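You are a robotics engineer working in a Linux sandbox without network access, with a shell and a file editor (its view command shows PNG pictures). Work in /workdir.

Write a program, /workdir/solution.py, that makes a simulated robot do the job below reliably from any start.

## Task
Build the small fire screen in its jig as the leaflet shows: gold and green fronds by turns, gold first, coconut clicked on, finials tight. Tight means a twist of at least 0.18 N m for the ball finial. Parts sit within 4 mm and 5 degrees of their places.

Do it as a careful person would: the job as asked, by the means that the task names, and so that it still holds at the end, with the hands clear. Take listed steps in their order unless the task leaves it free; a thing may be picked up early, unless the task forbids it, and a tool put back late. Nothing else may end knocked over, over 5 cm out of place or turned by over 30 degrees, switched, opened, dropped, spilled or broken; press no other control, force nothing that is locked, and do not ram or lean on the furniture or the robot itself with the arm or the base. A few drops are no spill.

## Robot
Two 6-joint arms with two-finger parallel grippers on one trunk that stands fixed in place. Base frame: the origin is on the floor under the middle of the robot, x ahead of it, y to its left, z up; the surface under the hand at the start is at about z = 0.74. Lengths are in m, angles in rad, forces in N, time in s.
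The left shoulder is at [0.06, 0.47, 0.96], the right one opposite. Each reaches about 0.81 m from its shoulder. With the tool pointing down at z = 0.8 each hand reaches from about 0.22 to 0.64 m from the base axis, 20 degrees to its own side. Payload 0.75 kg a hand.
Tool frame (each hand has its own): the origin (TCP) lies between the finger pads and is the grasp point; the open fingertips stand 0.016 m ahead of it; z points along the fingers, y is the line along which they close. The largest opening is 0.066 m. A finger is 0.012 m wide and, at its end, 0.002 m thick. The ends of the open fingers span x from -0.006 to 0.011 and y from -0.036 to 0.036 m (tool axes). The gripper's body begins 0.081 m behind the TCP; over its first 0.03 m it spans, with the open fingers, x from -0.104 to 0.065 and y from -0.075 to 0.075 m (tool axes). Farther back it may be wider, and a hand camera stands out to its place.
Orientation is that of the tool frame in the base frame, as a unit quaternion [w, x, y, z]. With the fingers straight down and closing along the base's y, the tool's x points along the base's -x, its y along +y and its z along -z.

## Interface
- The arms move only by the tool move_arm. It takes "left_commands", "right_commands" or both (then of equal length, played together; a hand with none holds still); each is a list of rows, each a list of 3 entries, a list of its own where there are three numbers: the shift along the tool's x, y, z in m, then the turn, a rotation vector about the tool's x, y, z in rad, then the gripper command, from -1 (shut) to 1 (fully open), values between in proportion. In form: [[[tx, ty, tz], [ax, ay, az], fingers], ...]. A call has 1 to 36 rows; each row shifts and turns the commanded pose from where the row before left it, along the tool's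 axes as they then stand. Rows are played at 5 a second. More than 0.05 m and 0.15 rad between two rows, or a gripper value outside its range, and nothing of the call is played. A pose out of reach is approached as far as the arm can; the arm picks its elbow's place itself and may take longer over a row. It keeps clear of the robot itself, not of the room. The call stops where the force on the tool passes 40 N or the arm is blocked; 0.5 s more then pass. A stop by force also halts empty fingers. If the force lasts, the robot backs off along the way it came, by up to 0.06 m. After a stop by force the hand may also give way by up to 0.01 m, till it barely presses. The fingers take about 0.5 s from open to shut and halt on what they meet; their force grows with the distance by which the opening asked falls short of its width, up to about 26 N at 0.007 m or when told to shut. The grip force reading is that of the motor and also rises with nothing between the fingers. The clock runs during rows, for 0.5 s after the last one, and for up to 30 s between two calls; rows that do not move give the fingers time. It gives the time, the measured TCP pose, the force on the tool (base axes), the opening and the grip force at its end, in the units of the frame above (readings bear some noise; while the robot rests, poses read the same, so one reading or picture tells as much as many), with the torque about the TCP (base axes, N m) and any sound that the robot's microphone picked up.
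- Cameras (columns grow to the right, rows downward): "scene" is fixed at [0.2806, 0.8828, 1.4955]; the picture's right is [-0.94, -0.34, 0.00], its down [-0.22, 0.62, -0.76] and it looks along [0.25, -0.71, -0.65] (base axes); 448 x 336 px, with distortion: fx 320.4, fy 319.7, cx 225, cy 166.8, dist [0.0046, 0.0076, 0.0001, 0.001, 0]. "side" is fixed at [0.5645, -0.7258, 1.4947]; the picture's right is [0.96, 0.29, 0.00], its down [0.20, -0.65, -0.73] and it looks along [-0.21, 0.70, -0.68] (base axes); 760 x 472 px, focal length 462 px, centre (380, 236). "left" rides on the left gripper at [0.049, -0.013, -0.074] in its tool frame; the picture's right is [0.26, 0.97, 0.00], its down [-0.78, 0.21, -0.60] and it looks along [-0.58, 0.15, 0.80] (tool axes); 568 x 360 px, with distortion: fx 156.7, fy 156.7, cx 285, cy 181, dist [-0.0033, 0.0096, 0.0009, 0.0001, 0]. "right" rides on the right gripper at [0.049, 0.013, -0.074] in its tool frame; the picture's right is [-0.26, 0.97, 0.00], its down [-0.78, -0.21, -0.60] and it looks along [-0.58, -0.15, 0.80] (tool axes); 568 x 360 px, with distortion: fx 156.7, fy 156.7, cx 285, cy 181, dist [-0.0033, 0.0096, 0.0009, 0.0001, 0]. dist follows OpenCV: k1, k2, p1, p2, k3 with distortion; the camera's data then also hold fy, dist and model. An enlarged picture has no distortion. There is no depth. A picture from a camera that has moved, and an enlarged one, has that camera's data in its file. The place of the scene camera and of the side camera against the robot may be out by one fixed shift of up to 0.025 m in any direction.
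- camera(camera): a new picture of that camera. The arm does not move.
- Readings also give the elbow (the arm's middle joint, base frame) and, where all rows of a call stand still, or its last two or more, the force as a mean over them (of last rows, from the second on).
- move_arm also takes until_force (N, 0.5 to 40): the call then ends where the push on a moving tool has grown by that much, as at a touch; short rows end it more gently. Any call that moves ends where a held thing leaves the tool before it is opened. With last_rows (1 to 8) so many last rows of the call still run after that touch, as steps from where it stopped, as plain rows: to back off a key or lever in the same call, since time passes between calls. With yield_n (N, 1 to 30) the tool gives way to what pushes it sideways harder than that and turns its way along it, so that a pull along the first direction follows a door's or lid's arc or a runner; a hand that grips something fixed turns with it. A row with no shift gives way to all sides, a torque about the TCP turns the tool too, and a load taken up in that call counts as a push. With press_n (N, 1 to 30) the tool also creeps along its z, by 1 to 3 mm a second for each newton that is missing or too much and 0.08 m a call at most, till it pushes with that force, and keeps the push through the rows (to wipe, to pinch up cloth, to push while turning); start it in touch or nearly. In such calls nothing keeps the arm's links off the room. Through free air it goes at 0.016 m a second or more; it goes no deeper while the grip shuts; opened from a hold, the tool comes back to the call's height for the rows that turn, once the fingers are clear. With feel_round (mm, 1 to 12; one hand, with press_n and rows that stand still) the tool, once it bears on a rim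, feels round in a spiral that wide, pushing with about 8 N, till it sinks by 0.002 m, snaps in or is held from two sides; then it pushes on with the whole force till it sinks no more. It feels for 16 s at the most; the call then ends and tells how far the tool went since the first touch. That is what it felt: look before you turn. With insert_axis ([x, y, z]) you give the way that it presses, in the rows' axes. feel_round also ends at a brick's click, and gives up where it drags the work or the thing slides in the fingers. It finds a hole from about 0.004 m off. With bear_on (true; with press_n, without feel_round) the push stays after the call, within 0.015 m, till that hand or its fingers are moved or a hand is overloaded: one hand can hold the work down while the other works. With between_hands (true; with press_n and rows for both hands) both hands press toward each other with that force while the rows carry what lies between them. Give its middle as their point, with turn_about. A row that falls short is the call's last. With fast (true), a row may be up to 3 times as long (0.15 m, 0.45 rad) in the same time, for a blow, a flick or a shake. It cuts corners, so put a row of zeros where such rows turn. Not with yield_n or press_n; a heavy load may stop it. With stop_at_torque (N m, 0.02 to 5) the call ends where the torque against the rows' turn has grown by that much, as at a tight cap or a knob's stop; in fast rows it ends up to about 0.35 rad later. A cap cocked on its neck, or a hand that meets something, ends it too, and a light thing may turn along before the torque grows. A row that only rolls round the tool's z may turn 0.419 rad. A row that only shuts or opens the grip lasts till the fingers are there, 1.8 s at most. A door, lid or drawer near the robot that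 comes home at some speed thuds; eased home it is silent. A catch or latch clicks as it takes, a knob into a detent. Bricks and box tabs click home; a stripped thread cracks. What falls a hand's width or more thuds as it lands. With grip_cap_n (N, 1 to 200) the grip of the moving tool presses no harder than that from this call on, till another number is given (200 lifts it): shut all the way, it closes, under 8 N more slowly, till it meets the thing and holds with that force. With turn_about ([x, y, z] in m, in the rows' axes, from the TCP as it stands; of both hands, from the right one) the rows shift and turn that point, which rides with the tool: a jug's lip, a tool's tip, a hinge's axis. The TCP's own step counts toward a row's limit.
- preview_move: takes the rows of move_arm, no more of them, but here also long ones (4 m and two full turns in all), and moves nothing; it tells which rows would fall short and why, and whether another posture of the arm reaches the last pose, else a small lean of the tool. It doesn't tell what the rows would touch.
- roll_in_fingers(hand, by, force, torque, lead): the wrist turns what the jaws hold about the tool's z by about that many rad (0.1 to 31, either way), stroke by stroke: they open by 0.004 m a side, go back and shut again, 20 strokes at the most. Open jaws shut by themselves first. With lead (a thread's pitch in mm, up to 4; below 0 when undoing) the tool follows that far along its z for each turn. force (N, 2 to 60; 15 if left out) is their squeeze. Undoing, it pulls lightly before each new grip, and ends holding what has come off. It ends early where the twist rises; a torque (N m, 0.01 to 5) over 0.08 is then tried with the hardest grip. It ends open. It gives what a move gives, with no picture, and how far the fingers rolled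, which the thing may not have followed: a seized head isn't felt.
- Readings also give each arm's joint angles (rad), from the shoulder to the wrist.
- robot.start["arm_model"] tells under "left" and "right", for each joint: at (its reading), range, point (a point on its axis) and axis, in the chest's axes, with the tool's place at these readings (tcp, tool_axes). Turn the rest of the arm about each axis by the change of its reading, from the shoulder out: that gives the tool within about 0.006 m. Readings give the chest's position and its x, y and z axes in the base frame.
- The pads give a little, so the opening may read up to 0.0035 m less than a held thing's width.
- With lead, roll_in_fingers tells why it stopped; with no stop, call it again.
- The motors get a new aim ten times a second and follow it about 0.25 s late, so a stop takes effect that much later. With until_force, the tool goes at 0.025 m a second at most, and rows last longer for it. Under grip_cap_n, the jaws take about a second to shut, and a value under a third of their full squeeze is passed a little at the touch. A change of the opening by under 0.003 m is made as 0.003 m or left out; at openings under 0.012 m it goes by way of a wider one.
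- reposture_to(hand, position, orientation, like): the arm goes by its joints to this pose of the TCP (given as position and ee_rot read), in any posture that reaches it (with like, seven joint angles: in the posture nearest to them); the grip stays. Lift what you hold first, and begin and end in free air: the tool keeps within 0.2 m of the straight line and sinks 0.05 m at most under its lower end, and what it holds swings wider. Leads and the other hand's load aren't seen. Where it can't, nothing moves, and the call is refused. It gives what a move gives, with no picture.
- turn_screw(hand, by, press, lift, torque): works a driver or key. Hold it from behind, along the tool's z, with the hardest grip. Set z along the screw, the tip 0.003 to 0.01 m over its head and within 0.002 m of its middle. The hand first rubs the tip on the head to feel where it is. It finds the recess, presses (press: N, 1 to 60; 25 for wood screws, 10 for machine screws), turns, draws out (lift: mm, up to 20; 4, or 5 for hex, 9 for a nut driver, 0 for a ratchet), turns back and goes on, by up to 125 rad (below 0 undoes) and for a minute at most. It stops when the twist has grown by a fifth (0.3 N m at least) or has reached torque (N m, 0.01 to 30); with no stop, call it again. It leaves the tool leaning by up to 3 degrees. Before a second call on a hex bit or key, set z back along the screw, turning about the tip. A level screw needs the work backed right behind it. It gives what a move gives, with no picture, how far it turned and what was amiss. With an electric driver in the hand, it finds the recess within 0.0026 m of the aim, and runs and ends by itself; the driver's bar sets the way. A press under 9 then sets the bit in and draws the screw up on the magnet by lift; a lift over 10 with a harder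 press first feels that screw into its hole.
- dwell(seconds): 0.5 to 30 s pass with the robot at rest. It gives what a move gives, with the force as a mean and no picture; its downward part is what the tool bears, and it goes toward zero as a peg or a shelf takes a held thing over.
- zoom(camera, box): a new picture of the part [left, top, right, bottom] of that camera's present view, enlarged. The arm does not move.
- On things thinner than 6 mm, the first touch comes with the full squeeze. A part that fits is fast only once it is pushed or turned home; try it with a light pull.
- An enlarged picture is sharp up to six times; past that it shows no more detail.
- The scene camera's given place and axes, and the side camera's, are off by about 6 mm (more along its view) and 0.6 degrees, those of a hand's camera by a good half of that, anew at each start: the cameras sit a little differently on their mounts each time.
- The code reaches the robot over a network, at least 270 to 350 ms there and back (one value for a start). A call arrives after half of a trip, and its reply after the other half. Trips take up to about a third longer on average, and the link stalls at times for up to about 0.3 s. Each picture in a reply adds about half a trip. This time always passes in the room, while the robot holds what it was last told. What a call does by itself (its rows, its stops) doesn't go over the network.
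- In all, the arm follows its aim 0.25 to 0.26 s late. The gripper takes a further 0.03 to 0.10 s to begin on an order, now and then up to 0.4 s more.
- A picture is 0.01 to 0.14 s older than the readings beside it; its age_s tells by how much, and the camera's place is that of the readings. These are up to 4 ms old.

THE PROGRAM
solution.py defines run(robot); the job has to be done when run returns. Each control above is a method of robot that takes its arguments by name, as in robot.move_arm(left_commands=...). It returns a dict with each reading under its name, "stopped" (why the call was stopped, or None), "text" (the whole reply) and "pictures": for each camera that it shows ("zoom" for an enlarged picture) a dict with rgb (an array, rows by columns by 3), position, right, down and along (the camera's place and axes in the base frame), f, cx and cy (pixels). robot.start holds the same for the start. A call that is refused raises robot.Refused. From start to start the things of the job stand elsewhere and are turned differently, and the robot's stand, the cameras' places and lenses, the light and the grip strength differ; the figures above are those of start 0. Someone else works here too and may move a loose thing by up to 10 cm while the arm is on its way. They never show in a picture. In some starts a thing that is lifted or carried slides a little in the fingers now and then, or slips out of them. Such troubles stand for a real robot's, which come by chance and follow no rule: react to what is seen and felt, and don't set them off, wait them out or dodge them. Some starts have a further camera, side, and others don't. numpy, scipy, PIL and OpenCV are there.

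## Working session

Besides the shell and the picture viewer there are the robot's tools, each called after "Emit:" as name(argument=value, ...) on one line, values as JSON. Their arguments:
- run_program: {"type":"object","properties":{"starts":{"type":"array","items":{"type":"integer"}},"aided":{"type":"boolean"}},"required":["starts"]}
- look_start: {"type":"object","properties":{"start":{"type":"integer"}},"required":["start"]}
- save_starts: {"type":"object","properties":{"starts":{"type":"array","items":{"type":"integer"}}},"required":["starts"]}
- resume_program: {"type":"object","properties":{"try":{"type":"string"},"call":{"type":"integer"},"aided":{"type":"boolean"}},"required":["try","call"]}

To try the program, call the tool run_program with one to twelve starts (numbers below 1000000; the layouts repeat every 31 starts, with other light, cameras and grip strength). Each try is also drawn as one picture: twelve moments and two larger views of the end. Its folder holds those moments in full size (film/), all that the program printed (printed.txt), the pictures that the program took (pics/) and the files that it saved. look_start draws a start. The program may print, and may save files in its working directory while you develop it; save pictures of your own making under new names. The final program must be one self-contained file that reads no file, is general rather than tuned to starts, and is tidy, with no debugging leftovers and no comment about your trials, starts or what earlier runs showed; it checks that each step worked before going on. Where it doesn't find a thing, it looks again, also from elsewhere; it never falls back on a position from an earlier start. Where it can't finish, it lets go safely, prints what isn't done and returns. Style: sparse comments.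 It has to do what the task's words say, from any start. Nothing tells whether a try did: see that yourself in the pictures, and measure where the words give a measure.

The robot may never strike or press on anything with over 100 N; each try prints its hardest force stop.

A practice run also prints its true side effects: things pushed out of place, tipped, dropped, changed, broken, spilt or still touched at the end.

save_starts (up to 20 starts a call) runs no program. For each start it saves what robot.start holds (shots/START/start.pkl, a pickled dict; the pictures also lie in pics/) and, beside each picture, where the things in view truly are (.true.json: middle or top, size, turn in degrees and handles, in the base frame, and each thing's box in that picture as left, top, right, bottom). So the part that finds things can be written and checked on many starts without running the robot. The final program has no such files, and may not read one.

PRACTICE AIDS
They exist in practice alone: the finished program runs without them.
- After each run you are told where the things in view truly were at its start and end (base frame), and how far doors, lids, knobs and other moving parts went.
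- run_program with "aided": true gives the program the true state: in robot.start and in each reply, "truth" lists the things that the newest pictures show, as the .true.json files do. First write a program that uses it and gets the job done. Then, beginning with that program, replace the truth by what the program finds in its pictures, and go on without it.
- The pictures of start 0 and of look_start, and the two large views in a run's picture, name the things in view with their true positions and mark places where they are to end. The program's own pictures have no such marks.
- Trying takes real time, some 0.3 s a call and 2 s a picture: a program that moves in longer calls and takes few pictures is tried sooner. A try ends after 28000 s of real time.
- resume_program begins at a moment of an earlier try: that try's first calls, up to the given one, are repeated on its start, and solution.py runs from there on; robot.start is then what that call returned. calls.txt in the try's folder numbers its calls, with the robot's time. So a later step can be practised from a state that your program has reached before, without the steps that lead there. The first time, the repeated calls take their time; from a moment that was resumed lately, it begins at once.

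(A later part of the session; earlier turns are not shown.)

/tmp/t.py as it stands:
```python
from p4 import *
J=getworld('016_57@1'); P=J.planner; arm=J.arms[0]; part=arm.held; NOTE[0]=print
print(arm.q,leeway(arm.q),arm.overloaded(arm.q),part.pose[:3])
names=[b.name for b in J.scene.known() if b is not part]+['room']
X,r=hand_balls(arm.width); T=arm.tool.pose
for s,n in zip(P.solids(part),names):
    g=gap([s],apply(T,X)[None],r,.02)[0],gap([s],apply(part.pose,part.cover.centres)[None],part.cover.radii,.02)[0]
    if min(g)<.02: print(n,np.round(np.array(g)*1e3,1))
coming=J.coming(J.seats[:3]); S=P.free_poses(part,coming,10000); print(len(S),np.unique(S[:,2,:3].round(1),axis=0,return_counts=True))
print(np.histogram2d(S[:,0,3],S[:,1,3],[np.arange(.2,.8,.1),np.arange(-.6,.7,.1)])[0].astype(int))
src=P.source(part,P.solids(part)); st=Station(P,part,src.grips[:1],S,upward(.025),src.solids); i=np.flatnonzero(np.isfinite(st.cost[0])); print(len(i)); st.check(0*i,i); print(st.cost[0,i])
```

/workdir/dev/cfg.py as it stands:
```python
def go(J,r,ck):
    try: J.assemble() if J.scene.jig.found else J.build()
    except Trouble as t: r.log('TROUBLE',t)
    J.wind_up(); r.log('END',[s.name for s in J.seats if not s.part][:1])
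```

```bash
cd /workdir && cat src/j_sight.py src/e_arm.py src/d_fit.py
```

```text
# ---------------------------------------------------------------- looking

class Sight:
    """Takes pictures and keeps the scene in step with them."""

    def __init__(self, robot, scene, motion):
        self.robot, self.scene, self.motion, self.arms = robot, scene, motion, motion.arms
        self.lenses, self.hands, self.doubted = {}, {arm.name: arm for arm in self.arms}, set()
        for name, picture in robot.start['pictures'].items():
            slot = None if name in self.hands else scene.belief.add(camera_pose(picture), doubt(0.6, 14))
            self.lenses[name] = View(picture, name, Frame(scene.belief, None, slot), [])

    def frame(self, camera):
        return self.hands[camera].camera if camera in self.hands else self.lenses[camera].frame

    def robot_solids(self):
        return [solid for arm in self.arms for solid in arm.solids]

    def picture(self, camera, X=None):
        """A picture, enlarged to frame the points X if they are given."""
        lens, frame = self.lenses[camera], self.frame(camera)
        uv = np.array([(0, 0), lens.size]) if X is None else np.clip(lens.project(apply(inv(frame.pose), X)), 0, lens.size)
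        half = np.clip((np.ptp(uv, axis=0) / lens.size).max() / 2, 1 / 12, 1 / 2) * lens.size
        middle = np.clip((uv.min(0) + uv.max(0)) / 2, half, lens.size - half)
        reply = self.robot.zoom(camera=camera, box=[int(round(v)) for v in (*(middle - half), *(middle + half))])
        view = View(reply['pictures']['zoom'], camera, frame, self.robot_solids())
        view.cast = lens.cast
        for arm in self.arms:
            arm.pictured = True
        return view

    def visible(self, camera, body):
        """The share of a body that nothing else hides from a camera."""
        lens, C, X = self.lenses[camera], self.frame(camera).pose, apply(body.pose, body.dots)
        others = as_solids([b for b in self.scene.known() if b is not body] + self.robot_solids())
        clear = first_hits(others, C[:3, 3], unit(X - C[:3, 3]))[0] > norm(X - C[:3, 3])
        return np.mean(clear & lens.inside(lens.project(apply(inv(C), X))))

    def best_cameras(self, body):
        """The cameras that see a body, each next one adding the most to those before it."""
        gains, known, order = {}, 0.03 * np.eye(3), []
        for camera, lens in self.lenses.items():
            share, line = self.visible(camera, body), body.middle - self.frame(camera).pose[:3, 3]
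            if share > 0.15:
                gains[camera] = share ** 2 * (np.eye(3) - np.outer(unit(line), unit(line))) / (1 + 400 * norm(line) / lens.f)
        while gains:
            order.append(max(gains, key=lambda c: np.linalg.det(known + gains[c])))
            known = known + gains.pop(order[-1])
        return order

    def close_ups(self, cameras, X, margin):
        X = (X[:, None] + margin * np.concatenate([np.eye(3), -np.eye(3)])).reshape(-1, 3)
        return [self.picture(camera, X) for camera in cameras]

    def swings(self, arm, views):
        """The turns between the pads that best explain where the colours of a held part are seen."""
        part, axes = arm.held, [EY] + [arm.held.local[:3, 0]] * (not arm.grip.firm)
        turns = np.array([turn_about(a * DEG * axis, 8 * MM * EZ) for a in range(-180, 180, 3) for axis in axes])
        others, M = [b for b in self.scene.known() if b is not part], arm.tool.pose @ turns @ part.local
        votes = sum(Clues(view, as_solids(others + view.robot)).agreement(M, *part.shape.surface(150)) for view in views)
        return turns[np.argsort(-votes)[[0, 4, 12]]]

    def check(self, part, slack, count=2, hosts=(), around=(), starts=(np.eye(4),)):
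        """Measures a part anew, which may have shifted by slack (degrees, mm); false if it is not seen there."""
        scene, bodies, cameras, views = self.scene, [part], self.best_cameras(part), []
        X = np.concatenate([apply(M, part.dots) for M in (part.pose, *around)])
        if isinstance(part.parent, Body):
            hosts = [*hosts, part.parent]
        elif not hosts:
            fixtures = [b for b in scene.known() if not isinstance(b, Part)]
            hosts = sorted(fixtures, key=lambda b: norm(b.middle - part.middle))[:2]
        for host in hosts:
            while isinstance(host, Body) and host not in bodies:
                host.loosen(host.wobble)
                bodies, host = bodies + [host], host.parent
        bodies += [f for arm in self.arms for f in arm.fingers if norm(arm.tool.pose[:3, 3] - part.middle) < 0.2]
        state, trials = scene.belief.state(), []

        def attempt(start, *widths):
            scene.belief.restore(state)
            scene.belief.values[part.slot] = start @ part.local
            for k in widths:
                part.loosen(k ** 2 * doubt(*slack, shift(*part.balance)))
                matches = scene.fit(views, bodies, 24 * k)
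            show(scene, views, part, matches, state)  #dev
            share, length = matches[part]
            trials.append((share * (length > 80), scene.belief.state(), matches))
            return trials[-1][0] > 0.7

        views += self.close_ups(cameras[:count], X, 0.015)
        if not max(attempt(start, 1) for start in starts):
            views += self.close_ups(cameras[count:], X, 0.03)
            trials.clear()
            any(attempt(np.eye(4), *widths) for widths in ((1,), (4, 1)))
        for arm in self.arms:
            if arm.held is part and max(trial[0] for trial in trials) < 0.62:
                scene.belief.restore(state)
                tip = arm.tool.pose[:3, 3]
                views[:] = self.areas([tip], 1.2 * norm(apply(part.pose, part.dots) - tip).max())
                any(attempt(turn, 4, 1) for turn in self.swings(arm, views))
        share, outcome, matches = max(trials, key=lambda trial: trial[0])
        scene.belief.restore(outcome if share > 0.55 else state)
        self.cast_doubt({b: m for b, m in matches.items() if b is not part})
        return share > 0.55

    def cast_doubt(self, matches):
        self.doubted |= {b for b, (share, length) in matches.items()
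                         if isinstance(b, Body) and b.name not in ('jig', 'easel') and share < 0.42 and length > 300}

    def inspect(self, parts):
        """Looks over the whole of what is built."""
        X = np.concatenate([apply(part.pose, part.dots) for part in parts])
        for part in parts:
            part.loosen(9 * part.wobble)
        matches = self.scene.fit(self.close_ups(self.lenses, X, 0.02), [self.scene.jig, *parts])
        note('inspect', [round(float(m[0]), 2) for m in matches.values()])  #dev
        self.cast_doubt(matches)

    def tour(self, offset):
        """Pictures of the whole table from the hands' lookouts, shifted sideways by offset, and from the fixed cameras."""
        views = []
        for poses in zip(*[lookouts(arm.side) for arm in self.arms]):
            self.motion.sweep([arm.solve(shift(y=arm.side * offset) @ T, 1) for arm, T in zip(self.arms, poses)])
            views += [self.picture(camera) for camera in self.hands]
        return views + [self.picture(camera) for camera in self.lenses if camera not in self.hands]

    def search(self, body, clues):
        """Looks closely at the places where the clues suggest that a loose thing lies."""
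        scene, body.found = self.scene, False
        for M, _ in scene.guesses(body, clues):
            body.put(scene.ground, M, 0)
            views = self.close_ups(self.best_cameras(body)[:3], body.middle[None], body.shape.reach + 0.03)
            if views:
                scene.find(body, scene.clues(views), 0.65, 150, [M])
            if body.found:
                for c in clues:
                    c.add(as_solids([body]))
                return

    def areas(self, spots, radius):
        """Enlarged pictures of these stretches of the table, from each camera that faces them."""
        return [view for spot in spots for camera, lens in self.lenses.items()
                if lens.inside(lens.project(apply(inv(self.frame(camera).pose), spot)))
                for view in self.close_ups([camera], spot + radius * np.array([EX, EY, -EX, -EY]), 0.03)]

    def relocate(self, rack):
        """Finds a rack that may have been shifted."""
        state, rack.found = self.scene.belief.state(), False
        self.search(rack, self.scene.clues(self.areas([np.append(rack.middle[:2], TABLE_Z)], 0.26)))
        if not rack.found:
            self.scene.belief.restore(state)
        rack.found = True

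    def hunt(self, part, likely=()):
        """Seeks a lost part at the likely spots, then all over the table, then from other sides."""
        scene, part.found = self.scene, False
        table = apply(scene.jig.pose, [(x, y, 0) for x in (-0.17, 0.07) for y in (-0.5, -0.25, 0, 0.25, 0.5)])
        for stage in range(0 if likely else 1, 4):
            for arm in self.arms:
                if stage < 2 or arm.held:
                    self.motion.park(arm)
                else:
                    self.motion.travel(arm, lookouts(arm.side)[stage - 2])
            self.search(part, scene.clues(self.areas(table if stage else likely, max(0.14, part.shape.reach + 0.05))))
            if part.found:
                return
        raise Lost(f'the {part.name} cannot be found')

    def calibrate(self, views):
        """Takes each camera's colour cast from the table, and the hands' cameras' mounts from the fingers."""
        for camera, lens in self.lenses.items():
            own = [view for view in views if view.camera == camera]
            lens.cast = colour_cast(np.concatenate([table_pixels(view) for view in own]))
            for view in own:
                view.cast = lens.cast
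            for view in own[:3] if camera in self.hands else ():
                self.scene.fit([view], [f for f in view.robot if f.parent is view.frame.parent and f.shape in FINGERS])

    def find_fixtures(self):
        """Tours the table till jig and racks are found; returns the last tour's clues."""
        scene = self.scene
        fixtures = [b for b in scene.bodies if not isinstance(b, Part)]
        for offset in (0, 0.03, -0.03):
            views = self.tour(offset)
            self.calibrate(views)
            scene.register(views, fixtures[:2])
            clues = scene.clues(views)
            for body in fixtures:
                if not body.found:
                    scene.find(body, clues, 0.35 if body.name == 'easel' else 0.55, 500)
            if all(body.found or body.name == 'easel' for body in fixtures):
                break
        if not scene.jig.found:
            raise Lost('the jig cannot be found')
        return clues

    def survey(self):
        """Calibrates cameras and arms, and finds everything on the table."""
        scene = self.scene
        self.motion.sweep([arm.q - (0, 0.25, 0, 0, 0, 0) for arm in self.arms], 1)
        clues = self.find_fixtures()
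        state = scene.belief.state()
        matches = scene.fit([c.view for c in clues], scene.known(), shrink=0.1)
        scene.belief.restore(state)
        note('survey', {b.name: round(float(m[0]), 2) for b, m in matches.items()})  #dev
        parts = [b for b in scene.bodies if isinstance(b, Part)]
        for part in parts:
            part.found = part.known and matches[part][0] > 0.3
        for part in parts:
            if not part.found:
                self.search(part, clues)
        for part in parts:
            if not part.found:
                with suppress(Lost):
                    self.hunt(part)
# ---------------------------------------------------------------- arms

UPPER_ARM, ELBOW_OFFSET, FOREARM, HAND = 0.30585, 0.19595, 0.3, 0.19974
LOWEST = np.array([-3.05, -1.81, 0.04, -3.05, -1.83, -3.05])
HIGHEST = np.array([3.05, 1.22, 3.1, 3.05, 2.19, 3.05])
SOFTNESS = np.array([2.4, 2.42, 2.23, 11.4, 6.4, 20.0]) * 1e-3  # rad per N m
LINK_WEIGHTS = [(7.75, (0, 0, 0.208, 1)), (7.26, (0, 0, 0.186, 1)), (7.85, (-0.01, 0, -0.115, 1))]
LIFT_LIMIT = 11.7  # N m of load beyond which the shoulder can be lowered but not raised
WIDE_OPEN, FULL_GRIP = 0.066, 200
PLAY = doubt(0.2, 0.7)
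FINGERS = [Shape([s.at(R=np.diag([1, side, 1])) for s in finger_shape()]) for side in (1, -1)]
PALM = Shape(palm_shape())
LINK = Shape([rod(ROBOT, 48, -45, 320, n=8, weight=0)])


def arm_links(q):
    """Poses of upper arm, forearm and tool as seen from the shoulder."""
    q = np.moveaxis(q, -1, 0)
    upper, fore = rz(q[0]) @ ry(q[1] + ELBOW_OFFSET), rz(q[0]) @ ry(q[1] + q[2])
    tool = fore @ rz(q[3]) @ ry(q[4]) @ rz(q[5])
    elbow = UPPER_ARM * upper[..., 2]
    return pose(upper), pose(fore, elbow), pose(tool, elbow + FOREARM * fore[..., 2] + HAND * tool[..., 2])


def joint_twists(q):
    """Axis and moment of each joint, one per row."""
    upper, fore, tool = arm_links(q)
    elbow, wrist = fore[:3, 3], apply(tool, -HAND * EZ)
    axes = np.array([EZ, upper[:3, 1], upper[:3, 1], fore[:3, 2], fore[:3, :3] @ rz(q[3])[:, 1], tool[:3, 2]])
    return np.column_stack([axes, cross([0 * EZ, 0 * EZ, elbow, wrist, wrist, wrist], axes)])


def joint_torques(twists, point, force):
    return twists @ np.concatenate([cross(point, force), force])


def arm_angles(T, bend):
    """Joint angles for tool poses as seen from the shoulder, with the wrist bent to the side given by bend."""
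    wrist = T[..., :3, 3] - HAND * T[..., :3, 2]
    d = np.clip(norm(wrist), 0.05, UPPER_ARM + FOREARM - 1e-9)
    lean = np.arctan2(norm(wrist[..., :2]), wrist[..., 2])
    upper = lean - np.arccos((UPPER_ARM ** 2 + d * d - FOREARM ** 2) / (2 * UPPER_ARM * d)) - ELBOW_OFFSET
    fore = lean + np.arccos((FOREARM ** 2 + d * d - UPPER_ARM ** 2) / (2 * FOREARM * d))
    waist = np.arctan2(wrist[..., 1], wrist[..., 0])
    W = np.swapaxes(rz(waist) @ ry(fore), -1, -2) @ T[..., :3, :3]
    angles = (waist, upper, fore - upper, np.arctan2(bend * W[..., 1, 2], bend * W[..., 0, 2]),
              bend * np.arccos(np.clip(W[..., 2, 2], -1, 1)), np.arctan2(bend * W[..., 2, 1], -bend * W[..., 2, 0]))
    return np.stack(np.broadcast_arrays(*angles), -1)


def leeway(q):
    """How far the joints are from their limits, a straight elbow and a straight wrist."""
    limits = np.minimum(q - LOWEST, HIGHEST - q).min(-1)
    return np.minimum(limits, np.minimum(0.6 * (q[..., 2] - ELBOW_OFFSET - 0.2), np.abs(q[..., 4]) - 0.2))


def shoulder_load(q, weight, point):
    """Torque on the shoulder from the arm and from a weight at this point of the tool's frame."""
    links = arm_links(q)
    moment = sum(w * M[..., :2, :] @ centre for (w, centre), M in zip(LINK_WEIGHTS, links))
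    moment = moment + weight * ((links[2][..., :2, :3] @ point[..., None])[..., 0] + links[2][..., :2, 3])
    return moment[..., 0] * np.cos(q[..., 0]) + moment[..., 1] * np.sin(q[..., 0])


class Joints(Frame):
    def __init__(self, parent, slot, q):
        super().__init__(parent.belief, parent, slot)
        self.q, self.offsets, self.cached = q, None, None

    def current(self):
        if self.offsets is not self.belief.values[self.slot]:
            self.offsets = self.belief.values[self.slot]
            self.cached = arm_links(self.q + self.offsets)[2], joint_twists(self.q + self.offsets).T
        return self.cached

    @property
    def local(self):
        return self.current()[0]

    def own_rates(self):
        return adjoint(self.parent.pose) @ self.current()[1]


class Arm:
    """Relates readings to true poses, and wanted joint angles to the commands that give them."""

    def __init__(self, belief, name, start):
        self.belief, self.name, self.side = belief, name, 1 if name == 'left' else -1
        self.signs = np.array([-self.side, 1, 1, -self.side, 1, -self.side])
        self.shoulder = np.array([0.06, 0.47 * self.side, 0.96])
        s = self.side
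        mount = pose(square_up([[0.257 * s, -0.7756, -0.5767], [0.9664, 0.206 * s, 0.153 * s], [0, -0.5966, 0.8025]]),
                     (0.0485, -0.013 * s, -0.0737))
        self.base = Frame(belief, None, belief.add(pose(p=self.shoulder), doubt(0.3, 4)))
        self.offsets = belief.add(np.zeros(6), np.diag(np.square([0.015, 0.015, 0.015, 0.033, 0.033, 0.033])))
        self.mount = belief.add(mount, doubt(0.5, (3.5, 3.5, 6)))
        self.play_slots = [belief.add(np.eye(4), PLAY) for _ in range(7)]
        self.held, self.pictured, self.opening = None, False, WIDE_OPEN
        self.sense, self.push = np.zeros(6), np.zeros(6)
        self.q = self.angles(start)
        self.read(start)
        self.commanded = self.command_for(self.q)

    def angles(self, reply):
        """The coarse joint readings, refined by the finer position reading."""
        q = np.delete(reply[self.name + '_joint angles'], 2) * self.signs
        tip, twists = arm_links(q)[2][:3, 3], joint_twists(q)
        J = twists[:, 3:] + cross(twists[:, :3], tip)
        return q + J @ np.linalg.solve(J.T @ J + 0.04 * np.eye(3), reply[self.name + '_position'] - self.shoulder - tip)

    def read(self, reply):
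        belief, q, old = self.belief, self.angles(reply), self.play_slots[0]
        travel = np.abs(q - self.q) @ [2, 2, 2, 1, 1, 1]
        if travel > 0.012:
            if self.pictured:
                self.play_slots, self.pictured = self.play_slots[1:] + [old], False
            belief.fade(old, self.play_slots[0], np.exp(-0.02 - 0.25 * travel), PLAY)
        self.q, self.width = q, reply[self.name + '_grip_width']
        self.tool = Frame(belief, Joints(self.base, self.offsets, q), self.play_slots[0])
        self.camera = Frame(belief, self.tool, self.mount)
        self.fingers = [Frame(belief, self.tool, offset=shift(y=side * self.width / 2), shape=shape)
                        for side, shape in zip((1, -1), FINGERS)]
        self.solids = self.fingers + [Frame(belief, self.tool, offset=np.eye(4), shape=PALM)]
        self.solids += [Frame(belief, None, offset=M, shape=LINK) for M in self.links(q)[:2]]
        if self.held:
            self.held.parent = self.tool

    def links(self, q):
        upper, fore, tool = (self.base.pose @ M for M in arm_links(q + self.belief.values[self.offsets]))
        return upper, fore, tool @ self.tool.local

    def solve(self, T, bend=None):
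        """The readings at which the tool truly has these poses."""
        offsets = self.belief.values[self.offsets]
        bend = np.sign(self.q[4] + offsets[4]) if bend is None else bend
        return arm_angles(inv(self.base.pose) @ T @ inv(self.tool.local), bend) - offsets

    def overloaded(self, q):
        weight, point = (self.held.weight, apply(self.held.local, self.held.balance)) if self.held else (0, EZ)
        return shoulder_load(q, weight, point) > LIFT_LIMIT

    def command_for(self, q):
        """The pose to command so that the soft joints come to rest at q despite weight, friction and the push."""
        links, twists = arm_links(q), joint_twists(q)
        tool, tip = links[2], links[2][:3, 3]
        weights = [(w, M[:3] @ centre, last) for (w, centre), M, last in zip(LINK_WEIGHTS, links, (1, 2, 5))]
        if self.held:
            weights.append((self.held.weight, apply(tool @ self.held.local, self.held.balance), 5))
        load = sum(joint_torques(twists, point, -w * EZ) * (np.arange(6) <= last) for w, point, last in weights)
        load = load - joint_torques(twists, tip, self.push[3:]) - twists[:, :3] @ self.push[:3]
        friction = (np.array([2.8, 3.2, 2.7, 3.2, 3.7, 2.8]) + [0, 1.45, 1.1, 0, 0, 0] * np.abs(load)) * 1e-3
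        return arm_links(q - SOFTNESS * load - [0, 0.0012, 0, 0, 0, 0] + self.sense * friction)[2]

    def rows(self, path, openings):
        rows, last = [], self.q
        for q, opening in zip(path, openings):
            self.sense, last = np.clip(self.sense + (q - last) / 0.0003, -1, 1), q
            step = inv(self.commanded) @ self.command_for(q)
            step = blend(np.eye(4), step, 1 / max(1, norm(step[:3, 3]) / 0.0495, norm(rotvec(step)) / 0.149))
            rows.append([step[:3, 3].tolist(), rotvec(step).tolist(), float(np.clip(2 * opening / WIDE_OPEN - 1, -1, 1))])
            self.commanded, self.opening = self.commanded @ step, opening
        return rows

    def settle(self, trust):
        """Corrects the commanded pose, which is only reckoned, by where the free arm has come to rest."""
        self.commanded = blend(self.commanded, self.command_for(self.q), trust)


def paced(corners, pace):
    """Joint angles, one set per row, along straight joint moves with the tool going about pace a row."""
    path = []
    for a, b in zip(corners[:-1], corners[1:]):
        T = arm_links(np.linspace(a, b, 9))[2]
        steps = inv(T[:-1]) @ T[1:]
        turn = min(0.125, 5 * pace)
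        count = max(8 * norm(steps[:, :3, 3]).max() / pace, 8 * norm(rotvec(steps)).max() / turn, np.abs(b - a).max() / 0.16)
        path += list(np.linspace(a, b, int(count) + 2)[1:])
    before = path[-2] if len(path) > 1 else corners[0]
    return [0.7 * corners[0] + 0.3 * path[0], *path[:-1], 0.25 * before + 0.75 * path[-1], path[-1]]
# ---------------------------------------------------------------- estimation

STRAY = 0.05


def adjoint(M):
    A = np.zeros((6, 6))
    A[:3, :3] = A[3:, 3:] = M[:3, :3]
    A[3:, :3] = cross(M[:3, 3], M[:3, :3].T).T
    return A


def doubt(turn, move, about=np.eye(4)):
    """Covariance of a twist, from deviations in degrees and mm along the axes of a frame."""
    root = adjoint(about) * np.concatenate([np.ones(3) * turn * DEG, np.ones(3) * move * MM])
    return root @ root.T


def block(slot):
    return slice(6 * slot, 6 * slot + 6)


class Belief:
    """All uncertain poses and joint offsets, in slots of six unknowns, with their joint covariance."""

    def __init__(self):
        self.values, self.P = [], np.zeros((0, 0))

    def add(self, value, covariance):
        self.values.append(value)
        self.P = np.pad(self.P, (0, 6))
        self.P[-6:, -6:] = covariance
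        return len(self.values) - 1

    def assign(self, slot, value, covariance, rates=None):
        """Gives a slot a new value whose error is rates times the old errors, plus a fresh one."""
        rates = np.zeros((6, len(self.P))) if rates is None else rates
        shared, i = rates @ self.P, block(slot)
        self.P[i], self.P[:, i] = shared, shared.T
        self.P[i, i] = shared @ rates.T + covariance
        self.values[slot] = value

    def fade(self, old, new, keep, covariance):
        rates = np.zeros((6, len(self.P)))
        rates[:, block(old)] = keep * np.eye(6)
        self.assign(new, blend(np.eye(4), self.values[old], keep), (1 - keep ** 2) * covariance, rates)

    def modes(self, rates):
        """Independent changes of the unknowns, each of one deviation, that show in the given rates."""
        used = np.flatnonzero(rates.any(0))
        basis = rates[:, used] if len(rates) < len(used) else np.eye(len(used))
        shared = self.P[:, used] @ basis.T
        power, axes = np.linalg.eigh(basis @ shared[used])
        return shared @ axes[:, power > 1e-12] / np.sqrt(power[power > 1e-12])

    def nudge(self, start, change):
        self.values = [v + d if v.ndim == 1 else v @ pose(rot(d[:3]), rot(d[:3] / 2) @ d[3:])
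                       for v, d in zip(start, change.reshape(-1, 6))]

    def retract(self, slot, value, covariance):
        """Takes back nearly all the weight of a guess that a slot was given."""
        D, shared = inv(self.values[slot]) @ value, self.P[:, block(slot)]
        gain = shared @ np.linalg.inv(shared[block(slot)] - 1.02 * covariance - 1e-12 * np.eye(6))
        self.nudge(self.values, gain @ np.concatenate([rotvec(D), rot(-rotvec(D) / 2) @ D[:3, 3]]))
        self.P = self.P - gain @ shared.T

    def state(self):
        return list(self.values), self.P.copy()

    def restore(self, state):
        self.values, self.P = list(state[0]), state[1].copy()


class Frame:
    """A pose that rides on its parent: a slot of the belief, or a fixed offset."""

    def __init__(self, belief, parent, slot=None, offset=None, shape=None):
        self.belief, self.parent, self.slot, self.offset, self.shape = belief, parent, slot, offset, shape

    @property
    def local(self):
        return self.offset if self.slot is None else self.belief.values[self.slot]

    @property
    def pose(self):
        return self.local if self.parent is None else self.parent.pose @ self.local

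    def own_rates(self):
        return adjoint(self.pose)

    def rates(self):
        """Twist in the base frame per error of each unknown."""
        A = np.zeros((6, len(self.belief.P))) if self.parent is None else self.parent.rates()
        if self.slot is not None:
            A[:, block(self.slot)] = self.own_rates()
        return A

    def put(self, parent, local, covariance):
        self.parent = parent
        self.belief.assign(self.slot, local, covariance)

    def attach(self, parent, covariance):
        M = self.pose
        rates = adjoint(inv(M)) @ (self.rates() - parent.rates())
        self.parent = parent
        self.belief.assign(self.slot, inv(parent.pose) @ M, covariance, rates)

    def loosen(self, covariance):
        self.belief.P[block(self.slot), block(self.slot)] += covariance


def edge_support(miss, score, sigma):
    return score * np.exp(-0.5 * np.minimum((miss / sigma[:, None]) ** 2, 40))


def climb(J, offset, score, weight, noise, starts, widths):
    """Expectation maximisation over edge candidates from several starts; unknowns have a unit prior."""
    z, eye = starts, np.eye(J.shape[1])
    for width in widths:
        sigma = np.hypot(noise, width)
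        like = edge_support(offset - (z @ J.T)[..., None], score, 1.6 * sigma)
        like /= like.sum(-1, keepdims=True) + STRAY
        gain = weight / sigma ** 2
        H = (J.T * (gain * like.sum(-1))[:, None]) @ J + eye
        z = np.linalg.solve(H, ((gain * np.sum(like * offset, -1)) @ J)[..., None])[..., 0]
    like = edge_support(offset - (z @ J.T)[..., None], score, 1.6 * sigma).sum(-1)
    merit = np.log1p(like / STRAY) @ weight - 0.5 * np.sum(z * z, 1)
    best = np.argmax(merit)
    return z[best], H[best], like[best]


def search(J, offset, score, weight, noise, rng, tries):
    """The likeliest unknowns, sought from many starts along the few directions that move the edges most."""
    power, modes = np.linalg.eigh(J.T @ J / len(J))
    modes = modes[:, power > 0.1][:, -12:]
    if modes.shape[1] == 0:
        return np.zeros(J.shape[1])
    step = max(1, len(J) // 400)
    J, offset, score, weight, noise = (v[::step] for v in (J, offset, score, weight * step, noise))
    K = J @ modes
    spread = norm(K)
    rest = np.sqrt(np.maximum(norm(J) ** 2 - spread ** 2, 0))
    starts = rng.normal(size=(tries, modes.shape[1])) * (np.arange(tries) > 0)[:, None]
    widths = [spread * k for k in (0.3, 0.25, 0.2, 0.14, 0.1, 0.07, 0.04, 0.03)]
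    return modes @ climb(K, offset, score, weight, np.hypot(noise, rest), starts, widths)[0]
```

```bash
cd /workdir && cat dev/p1.py dev/rp.py dev/main.py; for s in 176 177 178 180 183 184 186; do echo $s; grep -a "MB" runs/019_start$s/log.txt | head -3 | cut -c1-150; tail -2 runs/019_start$s/log.txt | cut -c1-150; done
```

```text
"planner dry run on surveyed worlds"
from lib import *
class Fake:
    class Refused(Exception): pass
    def __init__(s,run):
        s.cs=calls(run); s.start=s.cs[0]['r']; s.k=0
        for c,p in s.start['pictures'].items(): p['rgb']=cv2.imread(f'/workdir/runs/{run}/pics/000_{c}.png') if os.path.exists(f'/workdir/runs/{run}/pics/000_{c}.png') else np.zeros({'scene':(336,448,3),'side':(472,760,3)}.get(c,(360,568,3)))
def world(n):
    f=f'/workdir/ck/w{n}.pkl'; r=Fake(f'007_start{n}'); J=Job(r); S=J.scene
    if os.path.exists(f):
        restore(J,pickle.load(open(f,'rb'))); c=S.bodies[-1]
        if not c.found: c.put(S.ground,S.jig.pose@shift(-.25,-.36),doubt(1,1)); c.found=True
        return J
    V=[]
    for c in r.cs[1:19]:
        if 'left_position' in c['r']:
            if len(V)>=10: break
            for a in J.arms: a.read(c['r'])
        if 'file' in c:
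            p=dict(c['r']['pictures']['zoom']); p['rgb']=np.ascontiguousarray(cv2.imread(c['file'])[:,:,::-1]); n=c['kw']['camera']
            for a in J.arms: a.pictured=True
            V.append(View(p,n,J.sight.frame(n),J.sight.robot_solids()))
    V.sort(key=lambda v:v.camera not in J.sight.hands)
    J.motion.sweep=lambda *a:0; J.sight.tour=lambda:V; J.sight.search=lambda part,clues:(setattr(part,'found',False),part.put(S.ground,np.eye(4),0),S.find(part,clues,.5,60))
    NOTE[0]=lambda *a:0; J.sight.survey()
    for b in S.bodies:
        if getattr(b,'stands',0): b.put(S.ground,shift(*b.middle[:2],TABLE_Z),doubt(1,1))
    for a in J.arms: a.q=a.solve(lookouts(a.side)[-1],1)
    pickle.dump(snapshot(J),open(f,'wb')); restore(J,snapshot(J)); return J
def dry(J,only=None):
    out=[]; S=J.scene; cost=[0]; legs0=J.planner.legs
    def legs(*a,**k): r=legs0(*a,**k); r[1] and setattr(r[1][0],'total',r[0]); return r
    J.planner.legs=legs
    def carry(part,seat,legs):
        txt.append(f'{legs[0].total:.0f}'+''.join(l.arm.name[0].upper()+{'fit':'','lay down':'_','hand over':'>','keep':'k'}[l.kind] for l in legs))
        if legs[0].kind=='lay down': part.put(S.ground,legs[0].target,doubt(.1,.1)); part.laying_cost+=3; return
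        for a in J.arms: a.held=None
        if legs[-1].kind=='keep':
            a=legs[-1].arm; setq(a,legs[-1].q_from); a.held,a.grip=part,legs[-1].grip; part.put(a.tool,inv(a.grip.pose),doubt(.1,.1)); return
        if seat.name=='panel': txt[-1]+=f'lean{tilt_of(legs[-1].target)/DEG:.0f}'
        h=seat.hosts[0].part; part.put(h,inv(h.pose)@seat.pose(),doubt(.1,.1)); seat.part=part
    def regain(p): raise Trouble('?')
    J.carry=carry; J.regain=regain
    import builtins,lib; lib.print=lambda e:txt.append('?' if str(e)=='?' else 'X')
    for k,seat in enumerate([None]+J.seats):
        txt=[]; t=time.time(); name=seat.name if seat else 'clear'
        if not only or any(o in name for o in only): J.persist(J.fill,seat,tries=4) if seat else J.persist(J.clear_jig,tries=3)
        txt=','.join(txt)
        for a in J.arms: a.held=None
        (len(txt)>2 or txt[:1]>'5') and out.append(''.join(w[:2] for w in name.split()[:2])+':'+txt+(f'({time.time()-t:.0f}s)' if time.time()-t>8 else ''))
        if seat and not seat.part:
            part=[b for b in S.bodies if b.name==seat.name and b not in[s.part for s in J.seats]][0]
            h=seat.hosts[0].part; part.put(h,inv(h.pose)@seat.pose(),doubt(.1,.1)); part.found=True; seat.part=part
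    return ' '.join(out)
if __name__=='__main__':
  ns=[a for a in sys.argv[1:] if a.isdigit()]
  for n in ns:
    J=world(n); NOTE[0]=print if len(ns)==1 else lambda *a:0; t=time.time()
    print(n,J.scene.jig.pose[:2,3],dry(J,[a for a in sys.argv[1:] if not a.isdigit()]),round(time.time()-t),flush=True)
"offline state from a run's checkpoint"
from lib import *
from p1 import Fake
def at_ck(run,k=0):
    f=sorted(glob.glob(f'/workdir/runs/{run}/ck_*.pkl'),key=lambda f:int(f.split('_')[-2]))[k]; d=pickle.load(open(f,'rb'))
    r=Fake(run); r.start=d['start']
    for p in r.start['pictures'].values(): p['rgb']=np.zeros(p['shape'],np.uint8)
    J=Job(r); restore(J,d['snap']); J.cs={c['n']:c for c in r.cs}; return J
def view_of(J,n,move=True):
    c=J.cs[n]; cam=c['kw']['camera']
    if move:
        for a in J.arms: a.read(c['last']); a.pictured=True
    p=dict(c['r']['pictures']['zoom']); p['rgb']=np.ascontiguousarray(cv2.imread(c['file'])[:,:,::-1])
    v=View(p,cam,J.sight.frame(cam),J.sight.robot_solids()); v.cast=J.sight.lenses[cam].cast; return v
def body(J,name,k=0): return [b for b in J.scene.bodies if b.name==name][k]
def at_call(run,n):
    fs=sorted(glob.glob(f'/workdir/runs/{run}/ck_*.pkl'),key=lambda f:int(f.split('_')[-2]))
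    return at_ck(run,max(i for i,f in enumerate(fs) if int(f.split('_')[-2])<=n))
from lib import *
from rec import Rec
import traceback,resource
def run(robot):
    r=Rec(robot); NOTE[0]=r.log; cnt=[0]
    def name(): cnt[0]+=1; return f'look_{r.n:04d}_{cnt[0]}.jpg'
    SHOW[0]=name
    cfg={}; exec(open('/workdir/dev/cfg.py').read(),globals(),cfg)
    here=os.path.basename(os.getcwd()); key=lambda d:np.round(np.concatenate([d['left_joint angles'],d['right_joint angles']]),3)
    if r.start['time_s']>0:
        fs=glob.glob(f'/workdir/runs/*_start{r.num}*/ck_*.pkl'); f=min(sorted(fs)[::-1],key=lambda f:round(abs(float(f.split('_')[-1][:-4])-r.start['time_s']),1))
        d=pickle.load(open(f,'rb')); r.log('resume',f,r.start['time_s']); r.start=d['start']; r.n=d['n']
        for p in r.start['pictures'].values(): p['rgb']=np.zeros(p['shape'],np.uint8)
        J=Job(r); restore(J,d['snap'])
    else: J=Job(r)
    start={k:v for k,v in r.start.items() if k!='pictures'}; start['pictures']={c:{**{k:v for k,v in p.items() if k!='rgb'},'shape':p['rgb'].shape} for c,p in r.start['pictures'].items()}
    def ck(label):
        if r.lastname in('zoom','camera'): J.motion.call(r.dwell,seconds=.5)
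    import lib; lib.checkpoint=ck; lib.REC=r
    try: cfg['go'](J,r,ck)
    except Exception: r.log('CRASH',traceback.format_exc()[-900:])
176
[157 149s c73] ===== survey call 157 MB 420 436
[175 201s c79] --  call 175 MB 369 436
[175 201s c79] --  call 175 MB 369 436
[1409 2741s c215] travel left 3 23 [4.1 1.9 3.7]mm [0.1 1.6 0.5]deg [-0.15 -0.94  2.31 -0.48  1.15  0.64]
[1409 2741s c215] END ['finial']
177
[83 76s c15] ===== survey call 83 MB 447 447
[83 76s c15] --  call 83 MB 447 447
[122 167s c82] ===== foot call 122 MB 407 447
[323 667s c329] travel right 2 19 [ 0.8 -0.4 -1. ]mm [-0.1  0.5  0.4]deg [ 0.1  -0.97  2.33  0.49  1.18 -0.79]
[323 667s c329] END ['drooping green frond']
178
[72 69s c15] ===== survey call 72 MB 451 451
[83 99s c23] look trunk ['left', 'side'] [-0.6  1.4 -1.3]mm [-0.6  0.5  0. ]deg trunk:0.88/1498 panel rac:1.00/348 gold rack:1.00/635 f:0.86/228 f:0.8
[84 102s c30]   glide 0.0 [-1.3 -0.6  0.2]mm [ 0.2  0.  -0.1]deg [-2.1 -0.3  2.9] [-0.02  0.02 -0.07] 
180
[79 68s c16] ===== survey call 79 MB 470 469
[79 68s c22] --  call 79 MB 470 470
[118 170s c87] ===== foot call 118 MB 430 470
[403 791s c213] TROUBLE giving up on the rising gold frond
[403 791s c213] END ['rising gold frond']
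183
[83 72s c85] ===== survey call 83 MB 409 422
[89 90s c88] --  call 89 MB 413 422
[117 148s c92] --  call 117 MB 343 422
[1261 2464s c215] travel right 2 13 [-1.8 -0.7  0. ]mm [ 0.  -0.3 -0. ]deg [ 0.09 -0.96  2.33  0.56  1.2  -0.69]
[1261 2464s c215] END ['finial']
184
[35 48s c12] ===== survey call 35 MB 216 273
[35 48s c21] --  call 35 MB 261 273
[39 73s c30] --  call 39 MB 242 273
[39 73s c30] --  call 39 MB 242 273
[39 73s c35] plan trunk [14.48   inf] ['hand over left at [0, 27, 80] tilt 35>73 lee 0.10 0.55 q4 0.3 0.8', 'fit right at [0, 1, 20] tilt 96>58 lee 0.
186
[30 24s c11] find finial [array([  0.97, 984.  ])] [(2.6, [317, -123, 739]), (2.5, [320, -126, 777]), (2.4, [317, -124, 778]), (2.4, [319, -129, 778])
[33 24s c12] find coconut [array([  0.98, 724.  ])] [(2.2, [307, -189, 758]), (2.1, [309, -207, 753]), (2.1, [305, -186, 759]), (2.1, [306, -190, 758]
```

```bash
cd /workdir && cat dev/rec.py dev/cl.py | cut -c1-220; sed -n 1,200p dev/lib.py | cut -c1-200 | head -70; cat dev/t.py | head -30; head -40 runs/019_start180/log.txt | cut -c1-170
```

```text
"records all calls of a run"
import os,pickle,time,numpy as np,cv2
class Rec:
    def __init__(s,robot,n=0):
        s.robot=robot; s.lastname=''; s.start=robot.start; s.Refused=robot.Refused; s.n=n; s.t0=time.time(); s.time=robot.start.get('time_s',0); s.truth=robot.start.get('truth')
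        s.num=int(os.getcwd().split('start')[-1].split('_')[0])
        s.f=open('log.txt','w'); s.save('start',{},robot.start)
    def log(s,*a):
        print(f'[{s.n} {s.time:.0f}s c{time.process_time():.0f}]',*a,file=s.f,flush=True)
    def save(s,name,kw,r):
        d={k:v for k,v in r.items() if k!='pictures'}
        d['pictures']={c:{k:v for k,v in p.items() if k!='rgb'} for c,p in r.get('pictures',{}).items()}
        with open('calls.pkl','ab') as f: pickle.dump(dict(name=name,kw=kw,r=d,n=s.n,wall=time.time()-s.t0),f)
    def __getattr__(s,name):
        if name.startswith('_'): raise AttributeError(name)
        def call(**kw):
            try: r=getattr(s.robot,name)(**kw)
            except s.Refused as e: s.log('REFUSED',name,e); raise
            s.lastname=name; s.n+=1; s.time=r.get('time_s',s.time)
            if r.get('truth'): s.truth=r['truth']
            if r['stopped']: s.log('STOP',name,r['stopped'])
            s.save(name,kw,r); return r
        return call
import pickle,sys
def calls(run):
    f=open(f'/workdir/runs/{run}/calls.pkl','rb'); out=[]
    while True:
        try: out.append(pickle.load(f))
        except EOFError: return out
if __name__=='__main__':
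    import numpy as np
    np.set_printoptions(suppress=True,linewidth=200,precision=3)
    for c in calls(sys.argv[1]):
        if int(sys.argv[2])<=c['n']<=int(sys.argv[3]) and c['name']!='zoom':
            for a in ('left','right'):
                if a+'_commands' in c['kw'] or c['kw'].get('hand')==a:
                    r=c['r']; print(c['n'],c['name'],a,len(c['kw'].get(a+'_commands',[])),*[np.array(r[a+k]) for k in('_position','_joint angles','_wrist_force','_wrist_torque','_grip_width')],r['stopped'])
import os
os.environ['OPENBLAS_NUM_THREADS']='1'
import glob,pickle,json,re,time,sys
NOTE=[print]
def checkpoint(label): pass
def note(*a): NOTE[0](*a)
for _f in sorted(glob.glob('/workdir/src/[a-y]_*.py')): exec(compile(open(_f).read(),_f,'exec'))
from ms import tile,rect
exec(open('/workdir/dev/dbg.py').read()); del run
def calls(run):
    out=[];f=open(f'/workdir/runs/{run}/calls.pkl','rb')
    try:
        while 1: out.append(pickle.load(f))
    except EOFError: pass
    files=sorted([x for x in glob.glob(f'/workdir/runs/{run}/pics/*.png') if '/000_' not in x],key=lambda s:int(s.split('/')[-1].split('_')[0]))
    k=0;last=None
    for c in out:
        if 'left_position' in c['r']: last=c['r']
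        c['last']=last
        if c['name'] in('zoom','camera') and k<len(files): c['file']=files[k];k+=1
    return out
def getview(c):
    p=dict(list(c['r']['pictures'].values())[0]); p['rgb']=np.ascontiguousarray(cv2.imread(c['file'])[:,:,::-1])
    return mkview(p,c['kw']['camera'])
def mkview(p,cam):
    p=dict(p)
    if 'dist' in p:
        K=np.array([[p['f'],0,p['cx']-.5],[0,p['fy'],p['cy']-.5],[0,0,1]]);K2=K.copy();K2[1,1]=p['f']
        p['rgb']=cv2.undistort(p['rgb'],K,np.array(p['dist']),None,K2)
    v=View(p,cam); v.p=p; return v
def draw(view,p,scale=1,good=None):
    im=cv2.resize(view.rgb[:,:,::-1],None,fx=scale,fy=scale,interpolation=cv2.INTER_CUBIC)
    for k,u in enumerate(p.uv):
        x,y=np.round((u+.5)*scale-.5).astype(int)
        col=((0,255,0) if p.rim[k] else (255,255,0)) if good is None or good[k] else (255,0,255)
        if 0<=y<im.shape[0] and 0<=x<im.shape[1]: im[y:y+2,x:x+2]=col
    return im
def planar(x,y,yaw,z=TABLE_Z): return pose(rz(yaw),(x,y,z))
def from_truth(tr):
    "rack poses from the true part places"
    g=lambda n:[t for t in tr if t['name']==n]; c=lambda n:np.array(g(n)[0]['centre'])
    out={}
    yaw=(g('plain copper rail')[0]['yaw']+90)*DEG
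    out['rail_rack']=planar(*c('plain copper rail')[:2],yaw)@shift(.045)
    for col,sg in(('gold',1),('green',-1)):
        yaw=np.median([t['yaw']+90 for t in tr if col in t['name']])*DEG
        out[col+'_rack']=planar(*c(f'arching {col} frond')[:2],yaw)@shift(-.035,-sg*.047)
    u=g('copper upright'); out['foot_rack']=planar(*np.mean([t['centre'][:2] for t in u],0),(u[0]['yaw']+90)*DEG)
    out['panel_rack']=planar(*c('brass mesh panel')[:2],g('brass mesh panel')[0]['yaw']*DEG)
    return out
from rp import *
NOTE[0]=print
def why(J,part):
    P=J.planner; src=P.source(part,P.solids(part)); G=src.grips
    print('hub',part.pose[:3,3].round(3),'axis',part.pose[:3,2].round(2),'way',src.way[-1][:3,3].round(3))
    g=np.flatnonzero(np.isfinite(src.cost[:,0])&G.firm&(norm(G.point[:,:2])<.015)); print(len(g),'firm hub grips in reach')
    if not len(g): return
    S=src.sweep(part.pose@G.pose[g]); w=G.width[g]+.007
    names=[x for x in J.scene.known() if x is not part and norm(x.middle-part.middle)<.4]
    C=np.array([hand_gap(as_solids([x]),S,w,.011) for x in names]+[hand_gap([(ROOM,np.eye(4),0)],S,w,.011)])
    for k in np.argsort(-C.min(0))[:5]: print(' ',G.arm[g[k]],round(G.width[g[k]]*1e3),S[k,0,:3,2].round(2),round(src.cost[g[k],0],1),{(names[i].name if i<len(names) else 'table'):round(C[i,k]*1e3,1) for i in range(len(C)) if C[i,k]<.005})
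for run,n,name in (('019_start180',90,'rising gold frond'),('019_start180',383,'rising gold frond'),('019_start180',403,'rising gold frond'),('019_start177',274,'drooping green frond'),('019_start177',306,'drooping green frond'),('018_start134',100,None)):
    J=at_call(run,n); part=body(J,name) if name else [b for b in J.loose() if b.cocks and b.parent is J.scene.ground][0]; print(run,n,J.next_seat().name); why(J,part)
[18 25s c1] find rail rack [array([   0.85, 1338.37]), array([   0.38, 1532.2 ])] [(0.6, [430, 117, 740]), (0.5, [431, 284, 740])]
[18 25s c1] find jig [array([  0.78, 454.31]), array([  0.26, 527.66])] [(0.7, [577, 101, 740]), (0.5, [513, 94, 740])]
[18 25s c1] register right 0.85 1452
[18 25s c2] find jig [array([  0.77, 863.25]), array([  0.14, 956.5 ])] [(1.2, [568, 121, 739]), (1.0, [511, 111, 739])]
[18 25s c2] register left 0.69 1710
[18 25s c2] register right 0.74 924
[18 25s c2] register left 0.67 1187
[18 25s c2] register right 0.55 284
[18 25s c2] register left 0.83 1576
[18 25s c2] register right 0.78 620
[18 25s c2] register left 0.82 1590
[18 25s c2] register right 0.49 1063
[18 25s c2] register scene 0.78 1281
[18 25s c2] register side 0.8 1982
[18 25s c2] register right 0.62 272
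[18 25s c2] register right 0.63 1090
[18 25s c3] find green rack [array([   0.75, 7329.7 ])] [(4.5, [535, -128, 740]), (2.5, [525, -163, 739])]
[18 25s c4] find gold rack [array([   0.65, 7800.99])] [(4.8, [546, 342, 739]), (2.5, [505, 345, 740])]
[18 25s c5] find foot rack [array([   0.89, 6161.26])] [(5.7, [604, -344, 739]), (1.6, [582, -353, 740])]
[18 25s c5] find panel rack [array([   0.89, 3889.72])] [(3.8, [574, 586, 739]), (2.9, [536, 587, 739])]
[18 25s c6] find easel [array([   0.34, 3165.29]), array([   0.59, 3105.52])] [(7.6, [771, 125, 740]), (7.0, [785, 191, 740])]
[18 25s c6] survey {'rail rack': 0.81, 'jig': 0.75, 'socketed rail': 0.79, 'plain rail': 0.89, 'green rack': 0.78, 'drooping green frond': 0.74, 'arching green frond': 0.
[21 25s c7] find rising gold frond [array([   0.31, 1684.34]), array([   0.85, 1787.74]), array([   0.43, 1801.01]), array([   0.45, 1731.22]), array([   0.24, 1612.45]),
[24 25s c8] find trunk [array([   0.64, 1963.18]), array([   0.35, 2017.2 ]), array([   0.04, 1641.43]), array([   0.47, 1909.13]), array([   0.45, 1975.24]), array([   0
[27 25s c9] find foot [array([   0.94, 2673.1 ])] [(2.6, [374, -408, 744]), (2.2, [374, -408, 750]), (0.9, [384, -414, 746]), (0.9, [370, -403, 757]), (0.9, [371, -400, 7
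[30 25s c10] find finial [array([   0.98, 1008.  ])] [(2.7, [324, -205, 739]), (2.7, [324, -203, 738]), (2.7, [323, -202, 740]), (2.7, [324, -206, 738]), (2.7, [324, -204
[33 25s c11] find finial [array([  0.98, 916.  ])] [(2.8, [368, -152, 739]), (2.7, [368, -152, 740]), (2.7, [368, -153, 739]), (2.6, [372, -150, 739]), (2.4, [368, -155, 
[36 25s c12] find coconut [array([  0.98, 772.  ])] [(2.2, [373, -247, 764]), (2.1, [371, -248, 764]), (2.1, [371, -247, 739]), (2.1, [372, -245, 740]), (2.1, [373, -248,
[78 25s c16] find foot [array([   0.96, 2408.03])] [(2.1, [546, -452, 739]), (1.9, [544, -451, 740]), (0.3, [532, -417, 764]), (0.2, [530, -422, 769]), (0.2, [521, -431, 
[79 68s c16] ===== survey call 79 MB 470 469
[79 68s c22] plan trunk [14.49 13.49] ['lay down left at [0, 27, 80] tilt 24>40 lee 0.18 0.27 q4 0.4 0.5', 'fit left at [0, 27, 80] tilt 34>69 lee 0.46 0.26 q4 1.4 1.2']
[79 68s c22] --  call 79 MB 470 470
[79 68s c24] plan foot [15.39   inf] ['hand over right at [0, 0, 70] tilt 47>78 lee 0.52 0.63 q4 1.3 0.8', 'fit left at [30, 0, 26] tilt 100>27 lee 0.43 0.25 q4 1.0 0.5']
[79 68s c26] plan foot [13.51   inf] ['hand over right at [0, 0, 70] tilt 48>92 lee 0.34 0.42 q4 0.5 1.1', 'fit left at [30, 0, 26] tilt 92>24 lee 0.42 0.31 q4 1.7 0.5']
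[80 84s c26] travel right 2 30 [-1.3 -2.5 -1.9]mm [ 0.2  0.4 -0.2]deg [-0.29  0.36  2.16  1.61  0.58  0.83]
[82 84s c26] look foot ['right', 'left'] [ 1.5 -4.5 -2.3]mm [-0.4 -0.6  0.7]deg foot:0.85/1398 foot rack:0.80/2001 green rac:0.86/695 f:0.91/469 f:0.87/527
[83 87s c26]   glide 0.0 [-1.6 -0.1 -0.2]mm [ 0.3 -0.2 -0.1]deg [-2.9  0.1  1.6] [0.04 0.01 0.03] 
[84 88s c26] grip foot 12.4 12.8
[85 90s c26]   glide 0 [-0.1 -1.3 -0. ]mm [-0.  -0.3 -0.3]deg [ 1.2  0.  -5.6] [ 0.03 -0.01  0.05] 
[87 90s c26] look foot ['left', 'side'] [-1.   4.1  1.8]mm [ 0.2  0.4 -0.6]deg foot:0.93/1456 foot rack:0.88/1815 green rac:0.89/524 f:0.79/319 f:0.19/316
```

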